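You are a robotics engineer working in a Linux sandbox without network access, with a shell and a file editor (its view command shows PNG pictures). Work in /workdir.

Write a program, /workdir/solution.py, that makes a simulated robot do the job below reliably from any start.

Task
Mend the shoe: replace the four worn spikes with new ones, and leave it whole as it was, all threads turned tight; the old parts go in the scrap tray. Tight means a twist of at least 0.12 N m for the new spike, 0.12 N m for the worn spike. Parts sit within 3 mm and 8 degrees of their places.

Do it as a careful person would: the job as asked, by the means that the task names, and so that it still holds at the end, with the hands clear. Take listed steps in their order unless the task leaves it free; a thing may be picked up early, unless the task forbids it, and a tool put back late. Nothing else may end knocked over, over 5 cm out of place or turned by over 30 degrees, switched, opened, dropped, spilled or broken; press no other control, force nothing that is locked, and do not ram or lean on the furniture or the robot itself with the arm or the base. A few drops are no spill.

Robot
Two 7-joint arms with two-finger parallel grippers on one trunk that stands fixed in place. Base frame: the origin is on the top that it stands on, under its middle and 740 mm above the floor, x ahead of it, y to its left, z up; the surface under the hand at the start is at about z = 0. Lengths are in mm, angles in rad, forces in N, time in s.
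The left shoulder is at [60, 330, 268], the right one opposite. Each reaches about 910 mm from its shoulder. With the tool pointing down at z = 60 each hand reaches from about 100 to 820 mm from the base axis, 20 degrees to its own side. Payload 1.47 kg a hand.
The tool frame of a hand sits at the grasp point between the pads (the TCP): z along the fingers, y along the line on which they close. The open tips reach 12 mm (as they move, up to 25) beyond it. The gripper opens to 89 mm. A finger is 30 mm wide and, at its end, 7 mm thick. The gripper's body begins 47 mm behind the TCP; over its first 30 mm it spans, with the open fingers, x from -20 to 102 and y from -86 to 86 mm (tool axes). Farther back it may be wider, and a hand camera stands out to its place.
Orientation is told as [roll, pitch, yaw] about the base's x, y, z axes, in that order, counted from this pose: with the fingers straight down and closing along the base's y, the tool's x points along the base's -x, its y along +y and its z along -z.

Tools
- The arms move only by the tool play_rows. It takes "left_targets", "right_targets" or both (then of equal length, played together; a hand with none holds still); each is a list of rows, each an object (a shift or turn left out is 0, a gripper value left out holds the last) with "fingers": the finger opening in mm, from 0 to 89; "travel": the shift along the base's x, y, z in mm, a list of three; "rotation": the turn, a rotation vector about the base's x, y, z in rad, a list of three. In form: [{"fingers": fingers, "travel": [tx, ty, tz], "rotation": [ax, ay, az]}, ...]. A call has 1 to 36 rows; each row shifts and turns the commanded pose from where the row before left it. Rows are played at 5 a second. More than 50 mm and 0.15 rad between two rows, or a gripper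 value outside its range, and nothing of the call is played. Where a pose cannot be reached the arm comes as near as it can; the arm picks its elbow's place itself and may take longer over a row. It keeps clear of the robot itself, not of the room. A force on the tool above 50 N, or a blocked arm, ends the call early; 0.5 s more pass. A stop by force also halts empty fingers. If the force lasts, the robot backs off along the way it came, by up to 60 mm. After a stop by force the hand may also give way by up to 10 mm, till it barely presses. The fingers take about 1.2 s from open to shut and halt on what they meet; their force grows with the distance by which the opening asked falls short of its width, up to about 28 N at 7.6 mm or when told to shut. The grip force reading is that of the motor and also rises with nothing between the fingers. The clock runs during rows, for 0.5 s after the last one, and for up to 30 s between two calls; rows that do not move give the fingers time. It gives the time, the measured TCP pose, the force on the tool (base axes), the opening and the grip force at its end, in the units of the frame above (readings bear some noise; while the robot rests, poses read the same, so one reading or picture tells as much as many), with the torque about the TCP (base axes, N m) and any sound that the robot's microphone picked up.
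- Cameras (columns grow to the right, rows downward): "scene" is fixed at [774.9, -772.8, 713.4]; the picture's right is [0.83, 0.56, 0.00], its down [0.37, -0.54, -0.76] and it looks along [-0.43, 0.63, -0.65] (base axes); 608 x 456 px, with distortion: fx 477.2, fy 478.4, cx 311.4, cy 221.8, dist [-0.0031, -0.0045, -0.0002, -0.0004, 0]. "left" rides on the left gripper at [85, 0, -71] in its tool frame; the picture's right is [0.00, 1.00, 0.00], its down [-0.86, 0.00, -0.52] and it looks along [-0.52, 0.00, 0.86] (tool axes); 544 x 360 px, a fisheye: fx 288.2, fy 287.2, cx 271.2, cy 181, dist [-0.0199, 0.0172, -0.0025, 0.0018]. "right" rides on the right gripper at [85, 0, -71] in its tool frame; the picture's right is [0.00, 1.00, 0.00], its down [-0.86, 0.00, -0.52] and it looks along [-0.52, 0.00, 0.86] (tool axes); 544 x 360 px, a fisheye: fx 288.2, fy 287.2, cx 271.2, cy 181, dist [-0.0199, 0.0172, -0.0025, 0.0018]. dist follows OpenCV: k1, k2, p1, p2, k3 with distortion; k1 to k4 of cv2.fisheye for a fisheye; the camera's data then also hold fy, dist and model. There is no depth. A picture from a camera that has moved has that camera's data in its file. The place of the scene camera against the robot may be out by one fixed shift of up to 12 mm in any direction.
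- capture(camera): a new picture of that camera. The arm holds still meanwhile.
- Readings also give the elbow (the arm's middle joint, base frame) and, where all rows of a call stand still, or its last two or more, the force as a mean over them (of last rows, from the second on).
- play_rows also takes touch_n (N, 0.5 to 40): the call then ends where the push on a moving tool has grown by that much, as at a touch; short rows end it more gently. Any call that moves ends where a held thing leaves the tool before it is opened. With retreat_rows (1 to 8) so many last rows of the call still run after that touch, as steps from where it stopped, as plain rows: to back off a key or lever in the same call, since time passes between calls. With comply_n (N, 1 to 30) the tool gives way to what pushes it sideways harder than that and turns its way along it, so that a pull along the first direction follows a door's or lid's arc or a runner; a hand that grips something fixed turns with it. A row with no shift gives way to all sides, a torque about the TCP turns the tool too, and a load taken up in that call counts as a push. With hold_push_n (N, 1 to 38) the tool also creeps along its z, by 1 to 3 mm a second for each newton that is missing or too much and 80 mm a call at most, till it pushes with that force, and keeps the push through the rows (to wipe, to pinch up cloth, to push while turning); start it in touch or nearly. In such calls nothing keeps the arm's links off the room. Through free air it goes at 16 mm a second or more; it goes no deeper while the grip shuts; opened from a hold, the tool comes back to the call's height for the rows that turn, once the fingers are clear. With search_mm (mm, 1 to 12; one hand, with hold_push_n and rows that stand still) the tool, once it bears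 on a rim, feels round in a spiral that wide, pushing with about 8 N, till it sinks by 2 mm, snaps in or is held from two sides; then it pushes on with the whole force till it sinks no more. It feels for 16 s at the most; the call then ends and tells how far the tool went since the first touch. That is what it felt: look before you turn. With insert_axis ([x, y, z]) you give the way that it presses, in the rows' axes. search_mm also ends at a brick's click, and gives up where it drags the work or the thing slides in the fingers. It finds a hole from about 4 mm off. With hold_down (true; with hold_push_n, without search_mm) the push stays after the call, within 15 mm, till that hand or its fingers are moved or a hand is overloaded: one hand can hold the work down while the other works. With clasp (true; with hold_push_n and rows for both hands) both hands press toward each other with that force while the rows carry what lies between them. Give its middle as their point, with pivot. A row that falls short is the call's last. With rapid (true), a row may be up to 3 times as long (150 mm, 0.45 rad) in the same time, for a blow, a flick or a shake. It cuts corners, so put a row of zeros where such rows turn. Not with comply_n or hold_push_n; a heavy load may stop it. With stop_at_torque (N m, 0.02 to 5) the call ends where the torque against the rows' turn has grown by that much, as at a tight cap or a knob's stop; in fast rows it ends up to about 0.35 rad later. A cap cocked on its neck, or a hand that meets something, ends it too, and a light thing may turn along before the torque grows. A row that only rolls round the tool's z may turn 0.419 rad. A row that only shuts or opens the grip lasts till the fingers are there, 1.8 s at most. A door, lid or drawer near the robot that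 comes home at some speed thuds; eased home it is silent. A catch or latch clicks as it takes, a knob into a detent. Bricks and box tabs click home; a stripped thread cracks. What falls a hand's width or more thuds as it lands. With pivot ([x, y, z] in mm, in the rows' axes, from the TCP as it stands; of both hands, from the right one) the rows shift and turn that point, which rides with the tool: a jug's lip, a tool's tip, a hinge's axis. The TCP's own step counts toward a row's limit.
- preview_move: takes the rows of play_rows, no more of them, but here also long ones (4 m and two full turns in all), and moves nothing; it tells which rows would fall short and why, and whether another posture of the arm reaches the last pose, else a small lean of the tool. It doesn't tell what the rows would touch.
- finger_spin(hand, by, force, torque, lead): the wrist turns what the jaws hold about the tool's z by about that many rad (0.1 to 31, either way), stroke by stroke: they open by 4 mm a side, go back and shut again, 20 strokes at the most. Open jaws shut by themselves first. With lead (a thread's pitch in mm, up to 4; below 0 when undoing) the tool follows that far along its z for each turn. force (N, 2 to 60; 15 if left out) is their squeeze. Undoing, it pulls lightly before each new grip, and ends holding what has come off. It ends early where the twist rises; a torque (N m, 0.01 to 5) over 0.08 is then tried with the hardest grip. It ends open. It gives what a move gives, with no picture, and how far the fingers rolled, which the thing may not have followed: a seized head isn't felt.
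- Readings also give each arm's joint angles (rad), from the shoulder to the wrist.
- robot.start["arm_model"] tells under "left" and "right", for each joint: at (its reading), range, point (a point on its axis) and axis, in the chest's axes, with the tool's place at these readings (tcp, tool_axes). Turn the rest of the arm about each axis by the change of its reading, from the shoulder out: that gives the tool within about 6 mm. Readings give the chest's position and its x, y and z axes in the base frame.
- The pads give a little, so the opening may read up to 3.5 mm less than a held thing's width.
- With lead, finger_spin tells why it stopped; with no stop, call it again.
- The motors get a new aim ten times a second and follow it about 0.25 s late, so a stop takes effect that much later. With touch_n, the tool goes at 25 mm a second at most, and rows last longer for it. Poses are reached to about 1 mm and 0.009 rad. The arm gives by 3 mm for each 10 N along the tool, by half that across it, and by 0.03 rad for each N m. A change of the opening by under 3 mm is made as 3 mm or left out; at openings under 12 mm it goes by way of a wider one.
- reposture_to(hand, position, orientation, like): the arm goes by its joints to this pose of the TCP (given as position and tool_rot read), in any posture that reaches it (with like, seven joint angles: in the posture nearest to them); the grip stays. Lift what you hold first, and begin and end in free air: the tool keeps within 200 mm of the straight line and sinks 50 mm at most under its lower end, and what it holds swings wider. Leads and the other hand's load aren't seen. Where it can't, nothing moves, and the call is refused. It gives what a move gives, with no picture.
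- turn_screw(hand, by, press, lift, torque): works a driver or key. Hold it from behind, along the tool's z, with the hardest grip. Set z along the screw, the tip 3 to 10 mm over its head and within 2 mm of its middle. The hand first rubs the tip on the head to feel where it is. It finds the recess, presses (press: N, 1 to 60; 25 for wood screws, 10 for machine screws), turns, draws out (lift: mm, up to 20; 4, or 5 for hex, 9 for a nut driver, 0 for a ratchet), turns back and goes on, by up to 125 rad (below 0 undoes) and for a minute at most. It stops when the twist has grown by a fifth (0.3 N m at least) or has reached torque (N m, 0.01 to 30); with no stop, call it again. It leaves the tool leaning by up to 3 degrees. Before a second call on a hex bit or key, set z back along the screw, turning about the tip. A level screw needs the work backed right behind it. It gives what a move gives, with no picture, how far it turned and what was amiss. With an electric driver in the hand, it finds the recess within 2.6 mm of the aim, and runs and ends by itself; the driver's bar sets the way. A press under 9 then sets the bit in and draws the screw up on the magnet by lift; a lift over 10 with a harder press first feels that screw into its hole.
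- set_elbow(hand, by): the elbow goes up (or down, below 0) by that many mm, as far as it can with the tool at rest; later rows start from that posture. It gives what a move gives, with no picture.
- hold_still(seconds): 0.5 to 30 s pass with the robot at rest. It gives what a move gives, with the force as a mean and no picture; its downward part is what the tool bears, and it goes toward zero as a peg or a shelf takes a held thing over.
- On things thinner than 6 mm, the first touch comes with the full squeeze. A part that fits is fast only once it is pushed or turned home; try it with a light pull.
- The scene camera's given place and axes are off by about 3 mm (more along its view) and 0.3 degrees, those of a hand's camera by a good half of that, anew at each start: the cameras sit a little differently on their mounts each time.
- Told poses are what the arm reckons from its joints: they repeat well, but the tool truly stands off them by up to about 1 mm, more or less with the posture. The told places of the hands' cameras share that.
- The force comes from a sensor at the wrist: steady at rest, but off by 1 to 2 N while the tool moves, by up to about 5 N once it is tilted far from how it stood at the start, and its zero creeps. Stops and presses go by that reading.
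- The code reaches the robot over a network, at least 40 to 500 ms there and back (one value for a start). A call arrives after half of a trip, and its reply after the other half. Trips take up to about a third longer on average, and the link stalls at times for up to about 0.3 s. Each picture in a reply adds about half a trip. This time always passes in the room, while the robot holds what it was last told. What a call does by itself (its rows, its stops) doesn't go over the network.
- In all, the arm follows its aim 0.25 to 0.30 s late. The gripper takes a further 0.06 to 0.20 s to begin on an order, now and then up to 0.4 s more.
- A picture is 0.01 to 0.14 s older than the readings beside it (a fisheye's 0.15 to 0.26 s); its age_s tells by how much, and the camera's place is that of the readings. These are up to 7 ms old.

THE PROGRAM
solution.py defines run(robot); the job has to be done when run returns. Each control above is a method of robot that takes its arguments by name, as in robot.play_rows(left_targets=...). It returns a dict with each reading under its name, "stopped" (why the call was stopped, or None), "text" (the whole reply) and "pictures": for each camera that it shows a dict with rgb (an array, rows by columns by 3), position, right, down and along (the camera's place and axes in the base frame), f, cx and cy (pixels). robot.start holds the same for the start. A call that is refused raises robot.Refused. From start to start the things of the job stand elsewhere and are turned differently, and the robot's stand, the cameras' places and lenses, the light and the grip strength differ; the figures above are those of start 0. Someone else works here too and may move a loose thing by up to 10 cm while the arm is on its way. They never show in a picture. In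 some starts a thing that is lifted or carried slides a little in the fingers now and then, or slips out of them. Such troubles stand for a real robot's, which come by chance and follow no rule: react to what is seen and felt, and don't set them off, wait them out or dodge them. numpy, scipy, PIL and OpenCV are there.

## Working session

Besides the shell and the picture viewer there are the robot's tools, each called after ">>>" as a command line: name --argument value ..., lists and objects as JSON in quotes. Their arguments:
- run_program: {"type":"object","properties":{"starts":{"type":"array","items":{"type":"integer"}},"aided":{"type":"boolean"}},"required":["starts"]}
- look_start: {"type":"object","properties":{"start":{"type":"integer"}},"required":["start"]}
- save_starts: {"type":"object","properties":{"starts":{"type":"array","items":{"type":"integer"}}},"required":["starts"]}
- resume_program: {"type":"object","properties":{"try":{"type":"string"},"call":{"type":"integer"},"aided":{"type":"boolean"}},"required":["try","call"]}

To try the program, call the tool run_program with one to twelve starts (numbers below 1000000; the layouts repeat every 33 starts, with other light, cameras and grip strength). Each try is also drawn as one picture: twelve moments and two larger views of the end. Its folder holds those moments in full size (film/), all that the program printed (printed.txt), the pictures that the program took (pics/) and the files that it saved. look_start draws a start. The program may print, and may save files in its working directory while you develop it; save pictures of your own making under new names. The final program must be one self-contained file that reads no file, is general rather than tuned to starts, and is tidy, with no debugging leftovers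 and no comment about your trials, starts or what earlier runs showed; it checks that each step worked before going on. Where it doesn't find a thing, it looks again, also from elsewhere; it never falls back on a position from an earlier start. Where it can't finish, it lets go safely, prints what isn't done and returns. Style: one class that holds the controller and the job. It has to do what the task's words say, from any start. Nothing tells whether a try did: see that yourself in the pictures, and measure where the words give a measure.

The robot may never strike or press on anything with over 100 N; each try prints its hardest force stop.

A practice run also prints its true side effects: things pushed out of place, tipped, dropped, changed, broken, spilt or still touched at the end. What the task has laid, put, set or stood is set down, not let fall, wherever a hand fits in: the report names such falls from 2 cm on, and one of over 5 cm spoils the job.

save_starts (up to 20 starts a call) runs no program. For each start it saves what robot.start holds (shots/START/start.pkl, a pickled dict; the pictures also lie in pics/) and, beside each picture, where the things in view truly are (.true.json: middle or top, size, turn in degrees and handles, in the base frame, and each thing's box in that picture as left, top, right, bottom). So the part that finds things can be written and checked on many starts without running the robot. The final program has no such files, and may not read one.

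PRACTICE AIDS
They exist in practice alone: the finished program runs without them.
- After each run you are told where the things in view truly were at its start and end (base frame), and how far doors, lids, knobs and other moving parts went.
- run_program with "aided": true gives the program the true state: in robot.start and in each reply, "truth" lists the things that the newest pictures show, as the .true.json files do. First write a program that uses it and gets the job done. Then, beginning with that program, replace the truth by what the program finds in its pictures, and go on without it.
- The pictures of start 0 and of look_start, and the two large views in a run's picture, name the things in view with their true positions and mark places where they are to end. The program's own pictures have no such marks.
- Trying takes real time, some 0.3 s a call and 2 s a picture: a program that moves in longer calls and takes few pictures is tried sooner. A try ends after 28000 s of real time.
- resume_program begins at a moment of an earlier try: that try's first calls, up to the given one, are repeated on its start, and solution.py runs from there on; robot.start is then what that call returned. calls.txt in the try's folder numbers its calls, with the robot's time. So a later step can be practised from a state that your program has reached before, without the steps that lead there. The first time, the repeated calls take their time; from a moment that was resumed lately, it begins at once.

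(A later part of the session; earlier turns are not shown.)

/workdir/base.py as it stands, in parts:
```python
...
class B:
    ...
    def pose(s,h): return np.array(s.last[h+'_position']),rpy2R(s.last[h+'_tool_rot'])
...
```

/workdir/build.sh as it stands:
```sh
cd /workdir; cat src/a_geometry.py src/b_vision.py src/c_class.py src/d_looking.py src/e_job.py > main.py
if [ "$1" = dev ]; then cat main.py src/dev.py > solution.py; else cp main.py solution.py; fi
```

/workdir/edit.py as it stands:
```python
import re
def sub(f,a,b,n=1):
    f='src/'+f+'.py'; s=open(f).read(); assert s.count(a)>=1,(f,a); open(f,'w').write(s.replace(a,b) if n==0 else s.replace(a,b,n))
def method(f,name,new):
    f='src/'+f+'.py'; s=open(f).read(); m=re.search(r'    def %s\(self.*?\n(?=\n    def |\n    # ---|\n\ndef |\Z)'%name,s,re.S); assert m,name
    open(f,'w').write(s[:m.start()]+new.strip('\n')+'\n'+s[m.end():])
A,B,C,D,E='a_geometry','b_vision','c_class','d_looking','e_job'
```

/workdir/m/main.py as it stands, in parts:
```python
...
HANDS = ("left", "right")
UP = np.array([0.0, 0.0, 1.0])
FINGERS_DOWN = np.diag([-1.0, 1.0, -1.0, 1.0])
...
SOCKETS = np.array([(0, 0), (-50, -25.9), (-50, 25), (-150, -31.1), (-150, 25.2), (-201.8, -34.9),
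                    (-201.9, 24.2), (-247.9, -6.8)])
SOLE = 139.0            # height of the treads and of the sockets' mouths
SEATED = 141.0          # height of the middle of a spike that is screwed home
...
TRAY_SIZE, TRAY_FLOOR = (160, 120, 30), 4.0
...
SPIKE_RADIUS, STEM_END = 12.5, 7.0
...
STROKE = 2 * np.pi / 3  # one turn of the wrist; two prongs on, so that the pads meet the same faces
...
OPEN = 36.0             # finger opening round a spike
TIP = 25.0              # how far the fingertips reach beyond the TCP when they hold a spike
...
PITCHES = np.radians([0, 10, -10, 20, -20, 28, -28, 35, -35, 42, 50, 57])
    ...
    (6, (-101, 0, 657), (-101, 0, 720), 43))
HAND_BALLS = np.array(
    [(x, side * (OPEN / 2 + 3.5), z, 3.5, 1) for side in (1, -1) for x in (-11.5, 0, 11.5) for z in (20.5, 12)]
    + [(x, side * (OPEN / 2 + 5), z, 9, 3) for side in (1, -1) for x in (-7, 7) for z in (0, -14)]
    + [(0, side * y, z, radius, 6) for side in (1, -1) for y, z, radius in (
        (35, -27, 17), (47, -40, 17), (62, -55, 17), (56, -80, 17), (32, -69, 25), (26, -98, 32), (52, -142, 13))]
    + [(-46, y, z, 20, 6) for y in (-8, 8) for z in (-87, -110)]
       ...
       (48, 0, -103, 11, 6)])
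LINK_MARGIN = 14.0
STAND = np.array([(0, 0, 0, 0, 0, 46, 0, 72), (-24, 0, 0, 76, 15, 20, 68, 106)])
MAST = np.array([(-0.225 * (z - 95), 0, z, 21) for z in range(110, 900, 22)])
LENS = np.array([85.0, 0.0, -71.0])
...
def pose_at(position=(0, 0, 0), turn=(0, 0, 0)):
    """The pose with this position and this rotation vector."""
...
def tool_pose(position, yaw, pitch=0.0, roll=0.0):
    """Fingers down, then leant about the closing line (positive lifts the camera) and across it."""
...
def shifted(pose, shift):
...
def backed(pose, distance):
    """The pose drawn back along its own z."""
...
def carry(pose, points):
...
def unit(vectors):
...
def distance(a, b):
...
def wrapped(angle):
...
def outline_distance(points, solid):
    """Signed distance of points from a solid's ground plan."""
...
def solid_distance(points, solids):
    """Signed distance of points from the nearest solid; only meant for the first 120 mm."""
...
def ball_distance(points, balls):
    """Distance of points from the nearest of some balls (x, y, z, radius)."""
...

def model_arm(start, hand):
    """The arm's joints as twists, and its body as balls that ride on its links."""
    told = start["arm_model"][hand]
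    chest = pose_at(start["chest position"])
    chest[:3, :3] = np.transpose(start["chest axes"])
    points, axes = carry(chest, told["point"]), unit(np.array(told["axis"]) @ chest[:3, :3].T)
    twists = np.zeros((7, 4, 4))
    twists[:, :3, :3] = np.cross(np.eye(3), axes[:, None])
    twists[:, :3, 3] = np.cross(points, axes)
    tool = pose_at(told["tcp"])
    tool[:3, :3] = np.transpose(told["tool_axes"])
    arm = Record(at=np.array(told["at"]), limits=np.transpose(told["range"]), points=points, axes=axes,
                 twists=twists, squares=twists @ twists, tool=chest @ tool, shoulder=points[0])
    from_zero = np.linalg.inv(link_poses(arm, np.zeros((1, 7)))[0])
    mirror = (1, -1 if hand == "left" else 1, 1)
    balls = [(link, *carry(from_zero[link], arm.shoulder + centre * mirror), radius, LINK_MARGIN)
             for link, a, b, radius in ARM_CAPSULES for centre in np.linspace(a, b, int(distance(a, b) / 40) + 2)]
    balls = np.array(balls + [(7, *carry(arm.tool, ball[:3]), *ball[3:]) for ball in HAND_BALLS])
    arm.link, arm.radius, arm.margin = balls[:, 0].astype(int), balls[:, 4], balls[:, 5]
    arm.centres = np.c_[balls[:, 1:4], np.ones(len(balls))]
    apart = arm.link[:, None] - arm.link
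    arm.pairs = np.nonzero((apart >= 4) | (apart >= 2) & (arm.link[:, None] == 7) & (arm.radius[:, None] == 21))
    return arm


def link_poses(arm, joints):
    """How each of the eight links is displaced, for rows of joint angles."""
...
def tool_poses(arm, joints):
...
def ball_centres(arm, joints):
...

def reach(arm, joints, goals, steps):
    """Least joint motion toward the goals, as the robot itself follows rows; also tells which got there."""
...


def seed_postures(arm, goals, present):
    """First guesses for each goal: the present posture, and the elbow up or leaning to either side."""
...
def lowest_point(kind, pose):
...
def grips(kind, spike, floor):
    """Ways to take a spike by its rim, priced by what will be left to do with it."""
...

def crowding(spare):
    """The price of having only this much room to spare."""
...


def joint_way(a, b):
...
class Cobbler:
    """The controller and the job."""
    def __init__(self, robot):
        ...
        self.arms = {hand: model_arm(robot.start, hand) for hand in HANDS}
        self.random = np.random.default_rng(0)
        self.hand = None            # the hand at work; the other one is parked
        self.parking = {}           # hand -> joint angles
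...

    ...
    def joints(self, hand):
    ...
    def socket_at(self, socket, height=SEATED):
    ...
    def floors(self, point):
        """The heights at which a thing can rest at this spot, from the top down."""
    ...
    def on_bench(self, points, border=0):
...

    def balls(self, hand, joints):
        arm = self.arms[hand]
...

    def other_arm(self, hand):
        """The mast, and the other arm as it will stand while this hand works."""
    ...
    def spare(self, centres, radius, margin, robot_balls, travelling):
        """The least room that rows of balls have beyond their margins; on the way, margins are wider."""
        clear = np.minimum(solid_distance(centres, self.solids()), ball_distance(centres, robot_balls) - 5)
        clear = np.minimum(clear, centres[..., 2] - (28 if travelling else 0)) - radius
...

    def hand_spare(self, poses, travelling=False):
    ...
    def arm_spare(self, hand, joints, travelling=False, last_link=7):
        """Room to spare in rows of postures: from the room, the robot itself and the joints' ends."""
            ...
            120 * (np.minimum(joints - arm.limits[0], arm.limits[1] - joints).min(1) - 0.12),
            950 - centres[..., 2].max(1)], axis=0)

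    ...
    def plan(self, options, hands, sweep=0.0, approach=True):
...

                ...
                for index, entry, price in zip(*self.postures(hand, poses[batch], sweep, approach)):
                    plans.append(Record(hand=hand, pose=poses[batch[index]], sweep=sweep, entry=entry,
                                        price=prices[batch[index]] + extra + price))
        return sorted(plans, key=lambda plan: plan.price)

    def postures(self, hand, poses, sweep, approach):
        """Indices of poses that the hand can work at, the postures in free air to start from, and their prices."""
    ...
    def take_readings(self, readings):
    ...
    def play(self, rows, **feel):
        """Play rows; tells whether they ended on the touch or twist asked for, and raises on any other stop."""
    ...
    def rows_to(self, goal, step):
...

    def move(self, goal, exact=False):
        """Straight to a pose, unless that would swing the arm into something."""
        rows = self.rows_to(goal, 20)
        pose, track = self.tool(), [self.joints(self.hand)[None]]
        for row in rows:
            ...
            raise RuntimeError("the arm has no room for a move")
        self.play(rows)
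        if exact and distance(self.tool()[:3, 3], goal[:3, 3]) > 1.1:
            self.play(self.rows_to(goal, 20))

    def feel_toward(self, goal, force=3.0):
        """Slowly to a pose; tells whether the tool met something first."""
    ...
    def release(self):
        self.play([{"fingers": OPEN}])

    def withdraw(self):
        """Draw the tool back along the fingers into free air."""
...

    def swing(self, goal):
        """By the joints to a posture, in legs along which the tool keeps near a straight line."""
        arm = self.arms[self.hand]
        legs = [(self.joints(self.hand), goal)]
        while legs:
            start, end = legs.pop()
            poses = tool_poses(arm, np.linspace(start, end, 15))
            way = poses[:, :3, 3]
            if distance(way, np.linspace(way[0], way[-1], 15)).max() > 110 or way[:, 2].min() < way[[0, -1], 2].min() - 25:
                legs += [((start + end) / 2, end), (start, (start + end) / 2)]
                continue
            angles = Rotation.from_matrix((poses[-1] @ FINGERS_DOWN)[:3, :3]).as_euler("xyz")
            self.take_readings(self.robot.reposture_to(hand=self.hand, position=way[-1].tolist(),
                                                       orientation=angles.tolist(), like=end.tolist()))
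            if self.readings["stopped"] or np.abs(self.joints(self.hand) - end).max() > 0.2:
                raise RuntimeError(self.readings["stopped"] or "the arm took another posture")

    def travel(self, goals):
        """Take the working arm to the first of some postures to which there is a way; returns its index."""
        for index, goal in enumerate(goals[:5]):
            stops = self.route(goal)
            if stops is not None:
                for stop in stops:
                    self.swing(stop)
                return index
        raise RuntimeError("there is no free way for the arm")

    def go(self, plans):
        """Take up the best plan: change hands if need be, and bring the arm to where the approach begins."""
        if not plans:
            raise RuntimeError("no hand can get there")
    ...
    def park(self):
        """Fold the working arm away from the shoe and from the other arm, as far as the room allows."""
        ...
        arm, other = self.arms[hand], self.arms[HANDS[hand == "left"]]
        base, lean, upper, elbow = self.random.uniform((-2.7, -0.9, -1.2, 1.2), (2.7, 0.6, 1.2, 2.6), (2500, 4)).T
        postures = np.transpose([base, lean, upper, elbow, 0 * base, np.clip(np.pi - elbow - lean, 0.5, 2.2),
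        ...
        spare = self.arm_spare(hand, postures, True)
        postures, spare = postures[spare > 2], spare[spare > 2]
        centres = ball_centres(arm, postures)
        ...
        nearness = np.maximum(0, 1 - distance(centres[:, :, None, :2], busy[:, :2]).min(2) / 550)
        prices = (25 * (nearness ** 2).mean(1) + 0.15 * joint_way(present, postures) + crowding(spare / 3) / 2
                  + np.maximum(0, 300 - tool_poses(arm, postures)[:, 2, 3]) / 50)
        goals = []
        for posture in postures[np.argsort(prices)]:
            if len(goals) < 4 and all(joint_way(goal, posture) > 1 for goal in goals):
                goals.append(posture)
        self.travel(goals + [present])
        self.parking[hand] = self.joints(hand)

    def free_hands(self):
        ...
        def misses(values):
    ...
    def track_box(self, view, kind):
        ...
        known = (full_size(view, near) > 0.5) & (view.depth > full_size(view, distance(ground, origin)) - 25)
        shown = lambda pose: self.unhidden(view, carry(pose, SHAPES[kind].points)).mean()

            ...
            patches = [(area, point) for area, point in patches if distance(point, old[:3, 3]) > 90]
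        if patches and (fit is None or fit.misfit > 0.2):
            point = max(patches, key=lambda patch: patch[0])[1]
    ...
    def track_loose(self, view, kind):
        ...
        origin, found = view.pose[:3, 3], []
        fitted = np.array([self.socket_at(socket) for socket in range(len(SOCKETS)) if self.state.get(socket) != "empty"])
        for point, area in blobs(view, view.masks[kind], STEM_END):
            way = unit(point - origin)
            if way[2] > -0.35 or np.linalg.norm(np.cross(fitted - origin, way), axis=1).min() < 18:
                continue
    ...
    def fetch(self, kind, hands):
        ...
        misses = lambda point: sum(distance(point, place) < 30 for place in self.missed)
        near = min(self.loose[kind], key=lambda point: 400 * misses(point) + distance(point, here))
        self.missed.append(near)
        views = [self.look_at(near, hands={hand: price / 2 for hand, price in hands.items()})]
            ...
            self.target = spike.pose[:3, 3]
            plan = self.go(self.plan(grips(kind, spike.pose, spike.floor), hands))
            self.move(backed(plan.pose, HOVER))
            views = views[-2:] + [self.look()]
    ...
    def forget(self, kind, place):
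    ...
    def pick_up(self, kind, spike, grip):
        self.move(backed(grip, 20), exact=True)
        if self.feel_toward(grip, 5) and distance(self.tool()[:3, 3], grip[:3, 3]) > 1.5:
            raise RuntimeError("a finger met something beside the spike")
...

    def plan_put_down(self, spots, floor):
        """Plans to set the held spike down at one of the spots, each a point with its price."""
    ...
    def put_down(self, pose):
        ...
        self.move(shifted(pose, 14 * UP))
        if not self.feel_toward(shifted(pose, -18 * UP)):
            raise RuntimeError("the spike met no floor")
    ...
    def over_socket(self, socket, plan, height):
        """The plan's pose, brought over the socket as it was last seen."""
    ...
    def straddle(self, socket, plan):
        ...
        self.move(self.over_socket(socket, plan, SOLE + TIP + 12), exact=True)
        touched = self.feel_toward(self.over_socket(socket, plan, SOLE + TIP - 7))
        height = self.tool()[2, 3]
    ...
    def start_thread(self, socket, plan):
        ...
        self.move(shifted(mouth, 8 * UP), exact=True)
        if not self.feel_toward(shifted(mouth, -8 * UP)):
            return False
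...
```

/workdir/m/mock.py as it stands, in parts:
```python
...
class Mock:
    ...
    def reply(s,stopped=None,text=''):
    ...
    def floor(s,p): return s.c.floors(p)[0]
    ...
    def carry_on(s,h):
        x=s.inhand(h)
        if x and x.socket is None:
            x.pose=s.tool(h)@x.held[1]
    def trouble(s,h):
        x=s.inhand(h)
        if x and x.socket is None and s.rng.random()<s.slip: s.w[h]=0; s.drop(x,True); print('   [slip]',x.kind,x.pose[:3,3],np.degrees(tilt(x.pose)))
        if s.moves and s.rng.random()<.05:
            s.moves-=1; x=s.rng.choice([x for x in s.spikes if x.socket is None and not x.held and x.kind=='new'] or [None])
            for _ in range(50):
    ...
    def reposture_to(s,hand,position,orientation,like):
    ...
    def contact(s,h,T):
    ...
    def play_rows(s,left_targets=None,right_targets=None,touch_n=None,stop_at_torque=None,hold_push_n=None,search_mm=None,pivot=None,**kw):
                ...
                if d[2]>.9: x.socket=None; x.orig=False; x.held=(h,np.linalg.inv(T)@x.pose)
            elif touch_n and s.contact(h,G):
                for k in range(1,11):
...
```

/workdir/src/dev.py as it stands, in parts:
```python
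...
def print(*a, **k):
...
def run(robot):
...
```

View /workdir/v/a.png

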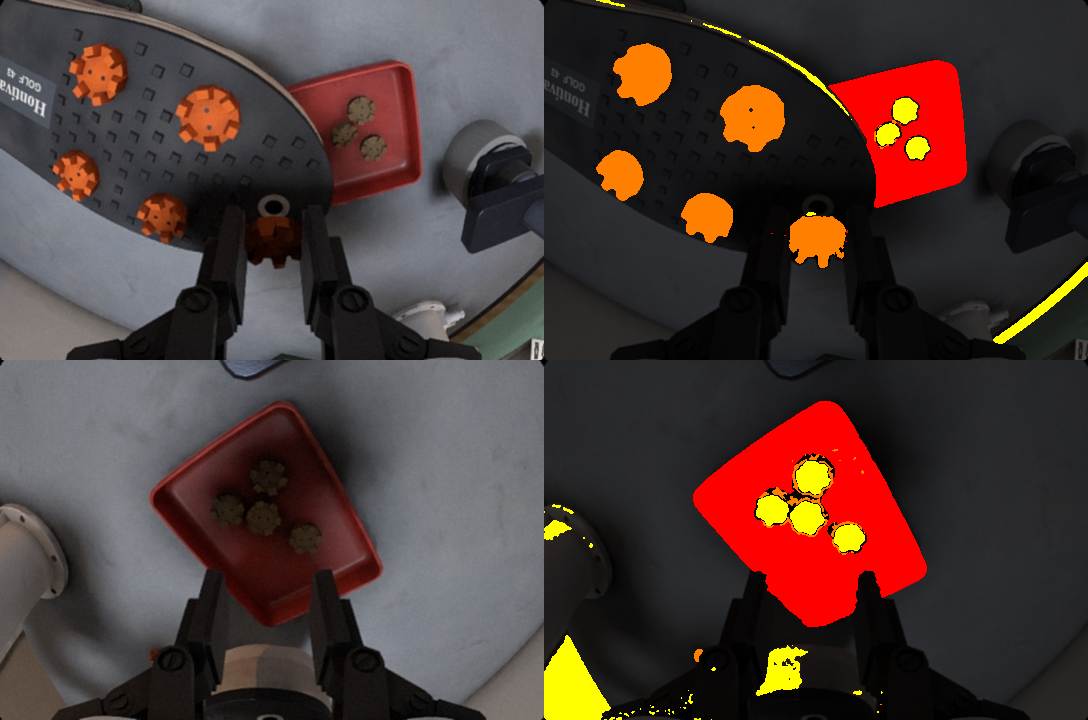

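```bash
cd /workdir; cp -r src src_014; cat > ed1.py <<'EOF'
from edit import *
# ---- hand model with an opening
sub(A,'''HAND_BALLS = np.array(
    [(x, side * (OPEN / 2 + 3.5), z, 3.5, 1) for side in (1, -1) for x in (-11.5, 0, 11.5) for z in (20.5, 12)]
    + [(x, side * (OPEN / 2 + 5), z, 9, 3) for side in (1, -1) for x in (-7, 7) for z in (0, -14)]
    + [(0, side * y, z, radius, 6) for side in (1, -1) for y, z, radius in (
''','''FINGER_BALLS = np.array(
    [(x, side * 3.5, z, 3.5, 1) for side in (1, -1) for x in (-11.5, 0, 11.5) for z in (20.5, 12)]
    + [(x, side * 5, z, 9, 3) for side in (1, -1) for x in (-7, 7) for z in (0, -14)])
GRIPPER_BALLS = np.array(
    [(0, side * y, z, radius, 6) for side in (1, -1) for y, z, radius in (
''')
sub(A,'''def model_arm(start, hand):''','''def hand_balls(opening):
    return np.concatenate([FINGER_BALLS + np.sign(FINGER_BALLS) * (0, opening / 2, 0, 0, 0), GRIPPER_BALLS])


def model_arm(start, hand):''')
sub(A,'for ball in HAND_BALLS])','for ball in hand_balls(OPEN)])')
sub(A,'''def reach(arm, joints, goals, steps):''','''def elbow_rise(arm, joints):
    """How well the elbow points upward from the line between shoulder and wrist: 1 at best, below 0 if it hangs."""
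    links = link_poses(arm, joints)
    elbow, wrist = (links[:, joint, :3] @ np.append(arm.points[joint], 1) - arm.shoulder for joint in (3, 5))
    return unit(np.cross(np.cross(wrist, elbow), wrist))[:, 2]


def reach(arm, joints, goals, steps):''')
sub(C,'''        self.random = np.random.default_rng(0)
''','''        self.hand_balls = hand_balls(OPEN)
        self.random = np.random.default_rng(0)
''')
sub(C,'''    def balls(self, hand, joints):''','''    def model_fingers(self, opening):
        self.hand_balls = hand_balls(opening)
        for arm in self.arms.values():
            arm.centres[arm.link == 7, :3] = carry(arm.tool, self.hand_balls[:, :3])

    def balls(self, hand, joints):''')
sub(C,'ball_distance(centres, robot_balls) - 5)','ball_distance(centres, robot_balls) - (24 if travelling else 8))')
sub(C,'HAND_BALLS','self.hand_balls',0)
sub(C,'''            950 - centres[..., 2].max(1)], axis=0)''','''            60 * (elbow_rise(arm, joints) + 0.1),
            950 - centres[..., 2].max(1)], axis=0)''')
sub(C,'''plans.append(Record(hand=hand, pose=poses[batch[index]], sweep=sweep, entry=entry,
                                        price=prices[batch[index]] + extra + price))''','''plans.append(Record(hand=hand, option=options[batch[index]], pose=poses[batch[index]], sweep=sweep,
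                                        entry=entry, price=prices[batch[index]] + extra + price))''')
method(C,'route','''
    def route(self, goal, wanted):
        """Postures through which the working arm gets to the goal with the wanted room to spare, or None."""
        hand, limits = self.hand, self.arms[self.hand].limits
        start = self.joints(hand)
        ends = np.array([start, goal])
        at_ends = self.arm_spare(hand, ends, True) - 2

        def free(a, b):
            way = np.linspace(a, b, int(np.abs(b - a) @ LEVERS / 20) + 2)
            needed = (at_ends + 0.06 * np.abs(way[:, None] - ends) @ LEVERS).min(1)
            return np.all(self.arm_spare(hand, way, True) >= np.minimum(needed, wanted))

        if free(start, goal):
            return [goal]
        outward, inward = [], []
        for spread in (0.2, 0.35, 0.5, 0.8):
            stops = start + self.random.random((400, 1)) * (goal - start) + self.random.normal(0, spread, (400, 7))
            stops = np.clip(stops, limits[0] + 0.3, limits[1] - 0.3)
            stops = stops[self.arm_spare(hand, stops, True) > wanted + 8]
            for stop in stops[np.argsort(joint_way(start, stops) + joint_way(stops, goal))[:30]]:
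                leaves, arrives = free(start, stop), free(stop, goal)
                if leaves and arrives:
                    return [stop, goal]
                outward += [stop] * int(leaves)
                inward += [stop] * int(arrives)
            for a, b in sorted(product(outward, inward), key=lambda pair: joint_way(*pair))[:30]:
                if free(a, b):
                    return [a, b, goal]
        return None
''')
sub(A,'LINK_MARGIN = 14.0\n','LINK_MARGIN = 14.0\nLEVERS = np.array([600, 600, 450, 450, 280, 280, 110])  # how far each joint moves the arm at most, per rad\n')
method(C,'feel_toward','''
    def feel_toward(self, goal, expected, force=3.0):
        """Slowly to a pose; tells whether the tool met something first.

        A touch that comes farther from the pose than expected counts only if it comes again at the same place.
        """
        left = np.inf
        while self.play(self.rows_to(goal, 1.5), touch_n=force):
            before, left = left, distance(self.tool()[:3, 3], goal[:3, 3])
            if left <= expected or left > before - 0.8:
                return True
        return False
''')
method(C,'swing','''
    def swing(self, goal):
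        """By the joints to a posture, in legs that keep the tool near a straight line; tells whether it got there."""
        arm = self.arms[self.hand]
        legs = [(self.joints(self.hand), goal)]
        while legs:
            start, end = legs.pop()
            poses = tool_poses(arm, np.linspace(start, end, 15))
            way = poses[:, :3, 3]
            if distance(way, np.linspace(way[0], way[-1], 15)).max() > 110 or way[:, 2].min() < way[[0, -1], 2].min() - 25:
                legs += [((start + end) / 2, end), (start, (start + end) / 2)]
                continue
            angles = Rotation.from_matrix((poses[-1] @ FINGERS_DOWN)[:3, :3]).as_euler("xyz")
            try:
                self.take_readings(self.robot.reposture_to(hand=self.hand, position=way[-1].tolist(),
                                                           orientation=angles.tolist(), like=end.tolist()))
            except self.robot.Refused:
                return False
            if self.readings["stopped"]:
                raise RuntimeError(self.readings["stopped"])
            if distance(*ball_centres(arm, np.array([self.joints(self.hand), end]))).max() > 45:
                return False
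        return True
''')
method(C,'travel','''
    def travel(self, goals):
        """Take the working arm to the first of some postures to which there is a way; returns its index."""
        distinct = []
        for index, goal in enumerate(goals):
            if len(distinct) < 4 and all(joint_way(goals[other], goal) > 0.5 for other in distinct):
                distinct.append(index)
        for wanted, index in product((12, 2), distinct):
            stops = self.route(goals[index], wanted)
            if stops is not None and all(self.swing(stop) for stop in stops):
                return index
        raise RuntimeError("there is no free way for the arm")
''')
sub(C,'''        goals = []
        for posture in postures[np.argsort(prices)]:
            if len(goals) < 4 and all(joint_way(goal, posture) > 1 for goal in goals):
                goals.append(posture)
        self.travel(goals + [present])
''','''        self.travel(postures[np.argsort(prices)])
''')
sub(C,'(-2.7, -0.9, -1.2, 1.2), (2.7, 0.6, 1.2, 2.6)','(-2.7, -0.7, -1.0, 1.2), (2.7, 0.6, 1.0, 2.6)')
sub(C,'postures[spare > 2], spare[spare > 2]','postures[spare > 8], spare[spare > 8]')
# ---- touches
sub(E,'if self.feel_toward(grip, 5) and','if self.feel_toward(grip, 1.5, 5) and')
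sub(E,'self.feel_toward(shifted(pose, -18 * UP))','self.feel_toward(shifted(pose, -18 * UP), 21)')
sub(E,'self.feel_toward(self.over_socket(socket, plan, SOLE + TIP - 7))','self.feel_toward(self.over_socket(socket, plan, SOLE + TIP - 7), 7.5)')
sub(E,'self.feel_toward(shifted(mouth, -8 * UP))','self.feel_toward(shifted(mouth, -8 * UP), 11)')
# ---- vision
sub(D,'''        fitted = np.array([self.socket_at(socket) for socket in range(len(SOCKETS)) if self.state.get(socket) != "empty"])
''','''        taken = [self.socket_at(socket) for socket in range(len(SOCKETS)) if self.state.get(socket) != "empty"]
        taken += [(self.tool() @ self.held.inside)[:3, 3]] if self.held else []
''')
sub(D,'np.cross(fitted - origin, way)','np.cross(taken - origin, way)')
sub(D,'''        shown = lambda pose''','''        if kind == "tray":
            known &= cv2.dilate(view.masks["worn"].astype(np.uint8), np.ones((5, 5))) == 0
        shown = lambda pose''')
sub(D,'if patches and (fit is None or fit.misfit > 0.2):','if patches and (fit is None or fit.misfit > 0.2 / shown(old)):')
# ---- dragging
sub(E,'''        near = min(self.loose[kind], key=lambda point: 400 * misses(point) + distance(point, here))
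''','''        near = min(self.loose[kind], key=lambda point: 400 * misses(point) + 600 * (self.floors(point)[0] == TRAY_FLOOR)
                   + 10 * point[2] + distance(point, here))
''')
sub(E,'''            plan = self.go(self.plan(grips(kind, spike.pose, spike.floor), hands))
''','''            plans = self.plan(grips(kind, spike.pose, spike.floor), hands)
            if not plans or misses(near) % 3 == 0:
                return self.drag_out(kind, spike)
            plan = self.go(plans)
''')
sub(E,'''    def plan_put_down(self''','''    def drag_ways(self, spike):
        """Shifts by which a spike can slide into a more open place, with their prices."""
        centre, solids = spike.pose[:3, 3], self.solids()
        solids = solids[solids[:, 7] > spike.floor + 1]
        ways = []
        for length, angle in product((35, 55), np.arange(16) * np.pi / 8):
            track = np.linspace(centre, centre + length * np.array([np.cos(angle), np.sin(angle), 0]), 10)
            clear = np.min([outline_distance(track, solid) for solid in solids if solid[6] < spike.floor + 15], axis=0)
            room = min(outline_distance(track[-1], solid) - min(solid[7] - spike.floor, 140) / 3 for solid in solids)
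            if (clear.min() > min(clear[0], SPIKE_RADIUS) - 1 and self.on_bench(track[-1], 40)
                    and spike.floor in self.floors(track[-1])):
                ways.append((track[-1] - centre, -min(room, 50) / 8))
        return sorted(ways, key=lambda way: way[1])[:10]

    def drag_out(self, kind, spike):
        """Where the open fingers have no room: press the shut ones on a spike and draw it into the open."""
        centre, options = spike.pose[:3, 3], []
        presses = pressing_poses(centre + 2.5 * UP)
        self.model_fingers(0)
        presses = [press for press, spare in zip(presses, self.hand_spare(np.array([press.pose for press in presses])))
                   if spare >= 0]
        for way, price in self.drag_ways(spike) if presses else ():
            spare = np.min([self.hand_spare(np.array([shifted(press.pose, share * way) for press in presses]))
                            for share in (0.3, 0.6, 1)], axis=0)
            options += [Record(pose=press.pose, way=way, price=press.price + price + crowding(room))
                        for press, room in zip(presses, spare) if room >= 0]
        plans = self.plan(options, self.free_hands())
        self.model_fingers(OPEN)
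        plan = self.go(plans)
        self.play([{"fingers": 0}])
        self.model_fingers(0)
        try:
            self.move(backed(plan.pose, 25), exact=True)
            if not self.feel_toward(backed(plan.pose, -4), 8):
                raise RuntimeError("the fingers found no spike to drag")
            self.play([{"travel": [0, 0, -1.5]}])
            self.move(shifted(self.tool(), plan.option.way), step=3, touch_n=15)
            self.forget(kind, centre)
            self.last_place = centre + plan.option.way
            self.loose[kind].append(self.last_place)
            self.move(backed(self.tool(), 20))
        finally:
            self.withdraw()
            self.release()

    def plan_put_down(self''')
sub(C,'''    def move(self, goal, exact=False):''','''    def move(self, goal, exact=False, step=20, **feel):''')
sub(C,'''        rows = self.rows_to(goal, 20)
        pose, track''','''        rows = self.rows_to(goal, step)
        pose, track''')
sub(C,'''        self.play(rows)
        if exact''','''        self.play(rows, **feel)
        if exact''')
sub(C,'''        self.play([{"fingers": OPEN}])

''','''        self.model_fingers(OPEN)
        self.play([{"fingers": OPEN}])

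''')
sub(B,'''def crowding(spare):''','''def pressing_poses(point):
    """Ways to set the lowest edge of the shut fingers on a point, with their prices."""
    options = []
    for yaw, pitch, roll in product(np.arange(24) * np.pi / 12, PITCHES, (0, 0.3, -0.3, 0.6, -0.6)):
        tool = tool_pose(point, yaw, pitch, roll)
        lowest = np.append(-np.sign(tool[2, :2]) * (15, 7) * (np.abs((pitch, roll)) > 0), TIP)
        if tool[2, 2] < -0.5:
            options.append(Record(pose=tool @ pose_at(-lowest), price=abs(abs(pitch) - 0.5) + 1.5 * abs(roll)))
    return options


def crowding(spare):''')
# ---- mock: dragging
s=open('mock.py').read()
s=s.replace('''        if x and x.socket is None:
            P=T@x.held[1]; return lowest_point(x.kind,P)<s.floor(P[:3,3])
''','''        if x and x.socket is None:
            P=T@x.held[1]; return lowest_point(x.kind,P)<s.floor(P[:3,3])
        if s.w[h]<5:
            p=tips[tips[:,2]<tips[:,2].min()+.5].mean(0)
            for y in s.spikes:
                if y.socket is None and distance(y.pose[:2,3],p[:2])<9 and p[2]<y.pose[2,3]+3: s.drag=y; return True
''')
s=s.replace('''            elif touch_n and s.contact(h,G):''','''            elif touch_n==15:
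                s.drag.pose[:3,3]+=d*(1,1,0); s.drag.pose=pose_at((*s.drag.pose[:2,3],7))
            elif touch_n and s.contact(h,G):''')
open('mock.py','w').write(s)
EOF
python ed1.py; sh build.sh dev; export OMP_NUM_THREADS=1; (timeout 550 python mock.py 13 26 5 > o1.txt 2>&1 &) ; timeout 550 python mock.py 7 22 25; cat o1.txt
```

```text
7 OK  sim 673s calls 354 pics 46 minclear 10.6 falls [] cpu 77s
       That failed: there is no free way for the arm.
       That failed: there is no free way for the arm.
22 OK  sim 734s calls 379 pics 70 minclear 8.8 falls [] cpu 355s
       That failed: there is no free way for the arm.
       That failed: there is no free way for the arm.
       That failed: there is no free way for the arm.
       That failed: there is no free way for the arm.
       That failed: there is no free way for the arm.
       That failed: there is no free way for the arm.
       That failed: there is no free way for the arm.
       That failed: there is no free way for the arm.
       That failed: there is no free way for the arm.
       That failed: there is no free way for the arm.
       That failed: there is no free way for the arm.
       That failed: there is no free way for the arm.
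       That failed: there is no free way for the arm.
       That failed: there is no free way for the arm.
       That failed: there is no free way for the arm.
       That failed: there is no free way for the arm.
25 BAD sim 547s calls 299 pics 39 minclear 13.0 falls [] cpu 61s
       That failed: there is no free way for the arm.
       That failed: no hand can get there.
       That failed: no hand can get there.
       That failed: no hand can get there.
       That failed: no hand can get there.
     Not done: socket 8 is worn.
13 OK  sim 619s calls 324 pics 35 minclear 11.6 falls [] cpu 30s
26 OK  sim 682s calls 352 pics 48 minclear 7.4 falls [] cpu 191s
       That failed: there is no free way for the arm.
       That failed: there is no free way for the arm.
       That failed: there is no free way for the arm.
       That failed: there is no free way for the arm.
       That failed: there is no free way for the arm.
5 OK  sim 641s calls 341 pics 38 minclear 11.1 falls [] cpu 36s
```

```bash
cd /workdir; cat > t25.py <<'EOF'
import sys,inspect
from mock import *
def terms(c,hand,q,trav=True):
    arm=c.arms[hand]; C=ball_centres(arm,q[None])[0]; m=arm.link>=2; a,b=arm.pairs; o=c.other_arm(hand)
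    def f(x): x=(x-arm.radius)[m]; return '%.0f(L%d)'%(x.min(),arm.link[m][x.argmin()])
    return 'spare %.0f solid %s mast %s other %s z %s self %.0f lim %.2f rise %.2f tcp %s'%(c.arm_spare(hand,q[None],trav)[0],f(solid_distance(C,c.solids())),f(ball_distance(C,MAST)),f(ball_distance(C,o[len(MAST):])),f(C[:,2]),(distance(C[a],C[b])-arm.radius[a]-arm.radius[b]).min(),np.minimum(q-arm.limits[0],arm.limits[1]-q).min(),elbow_rise(arm,q[None])[0],tool_poses(arm,q[None])[0,:3,3].round())
old=Cobbler.route; N=[0]
def route(c,goal,wanted):
    r=old(c,goal,wanted)
    if r is None and wanted<5:
        q=c.joints(c.hand); print('NOROUTE',[f.function for f in inspect.stack(0)[2:5]],c.hand,'other',c.joints(HANDS[c.hand=='left']),'\n  ',q,terms(c,c.hand,q),'\n  ',goal,terms(c,c.hand,goal),flush=True); N[0]+=1
        if N[0]>int(os.environ.get('N',3)): os._exit(0)
    return r
Cobbler.route=route
if __name__=='__main__':
    n=int(sys.argv[1]); m=Mock(n,0,0,n); run(m)
EOF
export OMP_NUM_THREADS=1; (timeout 500 python t25.py 22 > o1.txt 2>&1 &) ; timeout 300 python t25.py 25 | grep -v -E "^(Start|Fetch|Laying|Unscr)"; timeout 200 python t25.py 26 | grep -v -E "^(Start|Fetch|Laying|Unscr)"; grep -v -E "^(Start|Fetch|Laying|Unscr)" o1.txt
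```

```text
Getting ready.
NOROUTE ['park', 'prepare', 'attempt'] right other [ 2.56  0.45  0.8   1.46 -0.    1.23  2.5 ] 
   [ 0.73  0.03  0.08  1.53 -0.    1.58 -2.33] spare 50 solid 68(L2) mast 205(L2) other 343(L7) z 216(L2) self 144 lim 0.72 rise 0.74 tcp [391.  18. 393.] 
   [-2.38  0.34 -0.88  1.44 -0.    1.36 -2.33] spare 54 solid 68(L2) mast 264(L4) other 452(L4) z 216(L2) self 144 lim 0.68 rise 0.80 tcp [-509. -303.  349.]
NOROUTE ['park', 'prepare', 'attempt'] right other [ 2.56  0.45  0.8   1.46 -0.    1.23  2.5 ] 
   [ 0.73  0.03  0.08  1.53 -0.    1.58 -2.33] spare 50 solid 68(L2) mast 205(L2) other 343(L7) z 216(L2) self 144 lim 0.72 rise 0.74 tcp [391.  18. 393.] 
   [ 2.52  0.21  0.87  1.51  0.    1.42 -2.33] spare 45 solid 57(L7) mast 181(L4) other 368(L4) z 216(L2) self 144 lim 0.53 rise 0.79 tcp [-462. -441.  359.]
NOROUTE ['park', 'prepare', 'attempt'] right other [ 2.56  0.45  0.8   1.46 -0.    1.23  2.5 ] 
   [ 0.73  0.03  0.08  1.53 -0.    1.58 -2.33] spare 50 solid 68(L2) mast 205(L2) other 343(L7) z 216(L2) self 144 lim 0.72 rise 0.74 tcp [391.  18. 393.] 
   [ 1.88 -0.47  1.    2.02  0.    1.59 -2.33] spare 38 solid 52(L3) mast 252(L7) other 402(L7) z 216(L2) self 144 lim 0.72 rise 0.67 tcp [-279. -239.  317.]
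NOROUTE ['park', 'prepare', 'attempt'] right other [ 2.56  0.45  0.8   1.46 -0.    1.23  2.5 ] 
   [ 0.73  0.03  0.08  1.53 -0.    1.58 -2.33] spare 50 solid 68(L2) mast 205(L2) other 343(L7) z 216(L2) self 144 lim 0.72 rise 0.74 tcp [391.  18. 393.] 
   [ 2.45  0.34  0.21  1.41  0.    1.39 -2.33] spare 40 solid 68(L2) mast 78(L4) other 191(L5) z 216(L2) self 144 lim 0.61 rise 0.87 tcp [-444.  -56.  299.]
Getting ready.
NOROUTE ['go', 'set_aside', 'insert'] right other [-2.54  0.44  0.75  1.39 -0.01  1.32 -1.6 ] 
   [ 0.77 -1.24  1.63  2.67  0.62  1.53  1.96] spare 6 solid 47(L7) mast 42(L7) other 344(L6) z 55(L7) self 54 lim 0.49 rise 0.33 tcp [  31. -173.   81.] 
   [ 0.48  0.27  0.37  2.34 -1.02  1.21  2.61] spare 14 solid 68(L2) mast 197(L2) other 315(L6) z 54(L7) self 106 lim 0.44 rise 0.99 tcp [ 417. -169.   80.]
NOROUTE ['go', 'set_aside', 'insert'] right other [-2.54  0.44  0.75  1.39 -0.01  1.32 -1.6 ] 
   [ 0.77 -1.24  1.63  2.67  0.62  1.53  1.96] spare 6 solid 47(L7) mast 42(L7) other 344(L6) z 55(L7) self 54 lim 0.49 rise 0.33 tcp [  31. -173.   81.] 
   [-1.41 -1.07  1.95  1.92  0.23  1.28  1.96] spare 14 solid 68(L2) mast 64(L3) other 246(L4) z 54(L7) self 113 lim 0.95 rise 0.58 tcp [ 453. -159.   80.]
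NOROUTE ['go', 'set_aside', 'insert'] right other [-2.54  0.44  0.75  1.39 -0.01  1.32 -1.6 ] 
   [ 0.77 -1.24  1.63  2.67  0.62  1.53  1.96] spare 6 solid 47(L7) mast 42(L7) other 344(L6) z 55(L7) self 54 lim 0.49 rise 0.33 tcp [  31. -173.   81.] 
   [-1.39 -0.55  2.29  2.18 -0.49  1.01  2.3 ] spare 14 solid 68(L2) mast 128(L3) other 264(L6) z 54(L7) self 107 lim 0.76 rise 0.92 tcp [417. -99.  80.]
NOROUTE ['go', 'set_aside', 'insert'] right other [-2.54  0.44  0.75  1.39 -0.01  1.32 -1.6 ] 
   [ 0.77 -1.24  1.63  2.67  0.62  1.53  1.96] spare 6 solid 47(L7) mast 42(L7) other 344(L6) z 55(L7) self 54 lim 0.49 rise 0.33 tcp [  31. -173.   81.] 
   [ 0.83  0.25  0.01  2.35 -0.95  1.14  2.57] spare 14 solid 68(L2) mast 200(L2) other 315(L6) z 54(L7) self 106 lim 0.48 rise 1.00 tcp [ 417. -169.   80.]
Getting ready.
NOROUTE ['go', 'look_at', 'inspect_sole'] right other [ 2.57  0.45  0.79  1.46  0.    1.23 -2.5 ] 
   [-2.16  0.45 -0.89  1.22 -0.    1.47 -2.4 ] spare 51 solid 68(L2) mast 310(L2) other 499(L4) z 216(L2) self 141 lim 0.66 rise 0.75 tcp [-514. -457.  390.] 
   [ 0.15 -0.4   0.93  2.09  0.33  1.31 -2.19] spare 49 solid 68(L2) mast 134(L7) other 181(L7) z 216(L2) self 150 lim 0.86 rise 0.72 tcp [197.  59. 286.]
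NOROUTE ['go', 'look_at', 'inspect_sole'] right other [ 2.57  0.45  0.79  1.46  0.    1.23 -2.5 ] 
   [-2.16  0.45 -0.89  1.22 -0.    1.47 -2.4 ] spare 51 solid 68(L2) mast 310(L2) other 499(L4) z 216(L2) self 141 lim 0.66 rise 0.75 tcp [-514. -457.  390.] 
   [-0.25 -0.75  1.11  2.06  0.66  1.49 -2.47] spare 37 solid 68(L2) mast 75(L4) other 181(L7) z 216(L2) self 138 lim 0.58 rise 0.52 tcp [197.  59. 286.]
NOROUTE ['park', 'go', 'drag_out'] right other [ 2.57  0.45  0.79  1.46  0.    1.23 -2.5 ] 
   [ 1.4  -0.64 -0.02  2.72 -0.01  1.07 -2.27] spare 20 solid 32(L7) mast 74(L7) other 255(L7) z 166(L7) self 147 lim 0.44 rise 0.77 tcp [112. -55. 190.] 
   [ 2.64  0.55  0.82  1.25  0.    1.34 -2.27] spare 35 solid 68(L2) mast 154(L4) other 327(L4) z 216(L2) self 146 lim 0.42 rise 0.80 tcp [-550. -452.  331.]
NOROUTE ['park', 'go', 'drag_out'] right other [ 2.57  0.45  0.79  1.46  0.    1.23 -2.5 ] 
   [ 1.4  -0.64 -0.02  2.72 -0.01  1.07 -2.27] spare 20 solid 32(L7) mast 74(L7) other 255(L7) z 166(L7) self 147 lim 0.44 rise 0.77 tcp [112. -55. 190.] 
   [-2.63  0.6  -0.84  1.28 -0.    1.27 -2.27] spare 37 solid 68(L2) mast 267(L4) other 442(L7) z 216(L2) self 147 lim 0.43 rise 0.80 tcp [-564. -205.  309.]
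```

```bash
cd /workdir; cat > ed2.py <<'EOF'
from edit import *
method(C,'route','''
    def route(self, goal, wanted):
        """Postures through which the working arm gets to the goal with the wanted room to spare, or None.

        Trees of free moves grow from both ends till they meet; near a tight end less room will do.
        """
        hand, limits = self.hand, self.arms[self.hand].limits
        ends = np.array([self.joints(hand), goal])
        at_ends = self.arm_spare(hand, ends, True) - 2

        def advance(a, b):
            """b if the move is free, else the last roomy posture on the way."""
            way = np.linspace(a, b, int(np.abs(b - a) @ LEVERS / 25) + 2)
            needed = np.minimum(wanted, (at_ends + 0.06 * np.abs(way[:, None] - ends) @ LEVERS).min(1))
            best = a
            for part in np.array_split(np.arange(len(way)), len(way) // 24 + 1):
                for index, surplus in zip(part, self.arm_spare(hand, way[part], True) - needed[part]):
                    if surplus < 0:
                        return best
                    best = way[index] if surplus > 4 else best
            return b

        def grow(tree, toward):
            chain = tree[np.argmin(joint_way(np.array([chain[-1] for chain in tree]), toward))]
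            tree.append(chain + [advance(chain[-1], toward)])
            return tree[-1]

        def aims():
            yield goal
            for spread in (0.25, 0.5, 0.8, 1.2, 0.5, 1.2):
                some = ends[0] + self.random.uniform(-0.2, 1.2, (500, 1)) * (goal - ends[0])
                some = some + self.random.normal(0, spread, some.shape)
                some = some[np.all((some > limits[0]) & (some < limits[1]), axis=1)]
                yield from some[self.arm_spare(hand, some, True) > wanted + 8][:50] if len(some) else ()

        trees = [[ends[0]]], [[ends[1]]]
        for turn, aim in enumerate(aims()):
            one = grow(trees[turn % 2], aim)
            other = grow(trees[1 - turn % 2], one[-1])
            if other[-1] is one[-1]:
                chain, stops = other + one[::-1] if turn % 2 else one + other[::-1], []
                while len(chain) > 1:
                    skip = next(k for k in range(len(chain) - 1, 0, -1) if k == 1 or advance(chain[0], chain[k]) is chain[k])
                    chain = chain[skip:]
                    stops.append(chain[0])
                return stops
        return None
''')
sub(C,'0.15 * joint_way(present, postures)','0.45 * joint_way(present, postures)')
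EOF
python ed2.py; sh build.sh dev; export OMP_NUM_THREADS=1; (timeout 550 python mock.py 22 13 > o1.txt 2>&1 &) ; timeout 550 python mock.py 25 26 7; cat o1.txt
```

```text
25 BAD sim 565s calls 289 pics 37 minclear 8.4 falls [] cpu 47s
       That failed: no hand can get there.
       That failed: no hand can get there.
       That failed: no hand can get there.
       That failed: no hand can get there.
     Not done: socket 8 is worn.
26 OK  sim 699s calls 365 pics 37 minclear 7.5 falls [] cpu 50s
7 OK  sim 690s calls 361 pics 41 minclear 10.9 falls [] cpu 30s
22 OK  sim 691s calls 356 pics 40 minclear 8.3 falls [] cpu 71s
       That failed: there is no free way for the arm.
13 OK  sim 624s calls 328 pics 33 minclear 11.7 falls [] cpu 23s
```

```bash
cd /workdir; cat > t26.py <<'EOF'
from t25 import *
n=int(sys.argv[1]); k=int(sys.argv[2]); m=Mock(n); c=Cobbler(m); c.shoe=m.shoe; c.boxes=dict(m.box); c.readings=m.reply()
for c.hand in HANDS: c.release(); c.park(); print(c.joints(c.hand))
print(c.socket_at(k))
poses=np.array([tool_pose(c.socket_at(k,SEATED+TIP-.5),y) for y in np.arange(24)*np.pi/12]); print(c.hand_spare(poses).round())
for h in HANDS:
    arm=c.arms[h]; seeds=seed_postures(arm,poses,c.joints(h)); idx=np.repeat(np.arange(24),seeds.shape[1]); q,ok=reach(arm,seeds.reshape(-1,7),poses[idx],22); q=wrapped(q)
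    sp=np.where(ok,c.arm_spare(h,q),-99).reshape(24,-1); print(h,sp.max(1).round())
    for y in range(0,24,3): j=sp[y].argmax(); qq=q.reshape(24,-1,7)[y,j]; print('  ',y,qq,terms(c,h,qq,False))
    for sw in (0,STROKE/2,-STROKE/2,STROKE,-STROKE): print(h,'sweep %.1f'%sw,len(c.postures(h,poses,sw,True)[0]))
EOF
OMP_NUM_THREADS=1 python t26.py 25 7
```

```text
[-2.43  0.43 -0.27  1.23  0.    1.48  2.5 ]
[ 2.43  0.58  0.91  1.24  0.    1.32 -2.33]
[186.2 275.9 141. ]
[9. 9. 9. 9. 9. 9. 9. 9. 9. 9. 9. 9. 9. 9. 9. 9. 9. 9. 9. 9. 9. 9. 9. 9.]
left [-18.   2.   2.  -0.  -3.  -2.   1.   1.   2.  -0.  -1.  -1.   0.   2.   2.   2.  -3.  -3.  -0.   2.  -1. -19. -31. -30.]
   0 [ 0.71 -1.49 -0.26  3.07 -0.26  1.56 -2.45] spare -18 solid 2(L7) mast 204(L2) other 412(L2) z 141(L7) self -4 lim 0.09 rise 0.34 tcp [186. 276. 165.]
   3 [ 1.13 -1.66 -0.55  3.04 -0.56  1.75 -1.29] spare -0 solid 2(L7) mast 221(L7) other 430(L2) z 141(L7) self 14 lim 0.12 rise 0.11 tcp [186. 276. 166.]
   6 [ 1.19 -1.69 -0.58  3.03 -0.59  1.79 -0.44] spare 1 solid 2(L7) mast 231(L2) other 434(L2) z 141(L7) self 18 lim 0.13 rise 0.07 tcp [186. 276. 165.]
   9 [ 1.08 -1.63 -0.52  3.04 -0.53  1.72  0.25] spare -0 solid 2(L7) mast 224(L2) other 428(L2) z 141(L7) self 14 lim 0.12 rise 0.14 tcp [186. 276. 166.]
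   12 [ 1.26 -1.74 -0.61  3.02 -0.63  1.84  1.19] spare 0 solid 2(L7) mast 236(L2) other 438(L2) z 141(L7) self 14 lim 0.14 rise 0.01 tcp [186. 276. 166.]
   15 [ 2.74  1.7  -2.55  3.03  0.6   1.8   0.45] spare 2 solid 2(L7) mast 115(L4) other 274(L4) z 141(L7) self 17 lim 0.13 rise 0.05 tcp [186. 276. 165.]
   18 [ 2.63  1.77 -2.51  3.01  0.66  1.88  1.14] spare -0 solid 2(L7) mast 84(L4) other 254(L4) z 141(L7) self 14 lim 0.15 rise -0.03 tcp [186. 276. 165.]
   21 [ 0.1  -1.49  0.26  3.07  0.26  1.56  2.48] spare -19 solid 2(L7) mast 190(L2) other 391(L2) z 141(L7) self -5 lim 0.09 rise 0.34 tcp [186. 276. 166.]
left sweep 0.0 11
left sweep 1.0 0
left sweep -1.0 0
left sweep 2.1 0
left sweep -2.1 0
right [-18.   1.  -0.  -3.  -4.  -1.   6.   4.   1.  -1.  -1.   0.   5.   5.  -0.  -3.  -4.  -1.  -3. -22. -33. -34. -36. -30.]
   0 [ 1.06  0.6   0.41  1.45 -0.25  1.15 -1.63] spare -18 solid 2(L7) mast 182(L2) other -4(L7) z 141(L7) self 169 lim 1.42 rise 0.94 tcp [186. 276. 166.]
   3 [ 1.07  0.59  0.4   1.45 -0.24  1.15 -2.42] spare -3 solid 2(L7) mast 182(L2) other 11(L7) z 141(L7) self 141 lim 0.63 rise 0.94 tcp [186. 276. 165.]
   6 [ 1.55  0.57 -0.25  1.45  0.15  1.14  2.85] spare 6 solid 2(L7) mast 123(L4) other 20(L7) z 141(L7) self 109 lim 0.20 rise 0.96 tcp [186. 276. 166.]
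   9 [ 1.07  0.59  0.4   1.45 -0.24  1.15  2.29] spare -1 solid 2(L7) mast 182(L2) other 13(L7) z 141(L7) self 107 lim 0.76 rise 0.94 tcp [186. 276. 165.]
   12 [ 1.07  0.59  0.4   1.45 -0.24  1.15  1.5 ] spare 5 solid 2(L7) mast 182(L2) other 19(L7) z 141(L7) self 128 lim 1.47 rise 0.94 tcp [186. 276. 166.]
   15 [ 1.06  0.59  0.41  1.45 -0.24  1.15  0.72] spare -3 solid 2(L7) mast 182(L2) other 11(L7) z 141(L7) self 158 lim 1.46 rise 0.94 tcp [186. 276. 165.]
   18 [ 1.02  0.61  0.46  1.45 -0.28  1.16 -0.04] spare -3 solid 2(L7) mast 181(L2) other 11(L7) z 141(L7) self 180 lim 1.45 rise 0.93 tcp [186. 276. 165.]
   21 [ 0.91  0.65  0.64  1.44 -0.4   1.18 -0.76] spare -34 solid 2(L7) mast 179(L2) other -20(L7) z 141(L7) self 185 lim 1.41 rise 0.90 tcp [186. 276. 165.]
right sweep 0.0 27
right sweep 1.0 0
right sweep -1.0 0
right sweep 2.1 0
right sweep -2.1 0
```

```bash
cd /workdir; cat > ed3.py <<'EOF'
from edit import *
sub(C,'(24 if travelling else 8)','(24 if travelling else 2)')
sub(C,'''        prices = (25 * (nearness ** 2).mean(1) + 0.45 * joint_way(present, postures) + crowding(spare / 3) / 2
''','''        sockets = carry(self.shoe, np.c_[SOCKETS, np.zeros(len(SOCKETS))])
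        beside = (distance(centres[:, :, None, :2], sockets[:, :2]).min(2) - arm.radius)[:, arm.link > 0].min(1)
        prices = (25 * (nearness ** 2).mean(1) + 30 * crowding(beside / 3) + 0.45 * joint_way(present, postures)
                  + crowding(spare / 3) / 2
''')
EOF
python ed3.py; sh build.sh dev; export OMP_NUM_THREADS=1; (timeout 550 python mock.py 20 > o1.txt 2>&1 &) ; timeout 550 python mock.py 25 18; cat o1.txt
```

```text
25 OK  sim 710s calls 369 pics 35 minclear -1.2 falls [] cpu 82s
18 OK  sim 621s calls 325 pics 36 minclear 13.7 falls [] cpu 55s
20 OK  sim 748s calls 392 pics 53 minclear 13.4 falls [] cpu 62s
       That failed: a finger met something beside the spike.
       That failed: a finger met something beside the spike.
```

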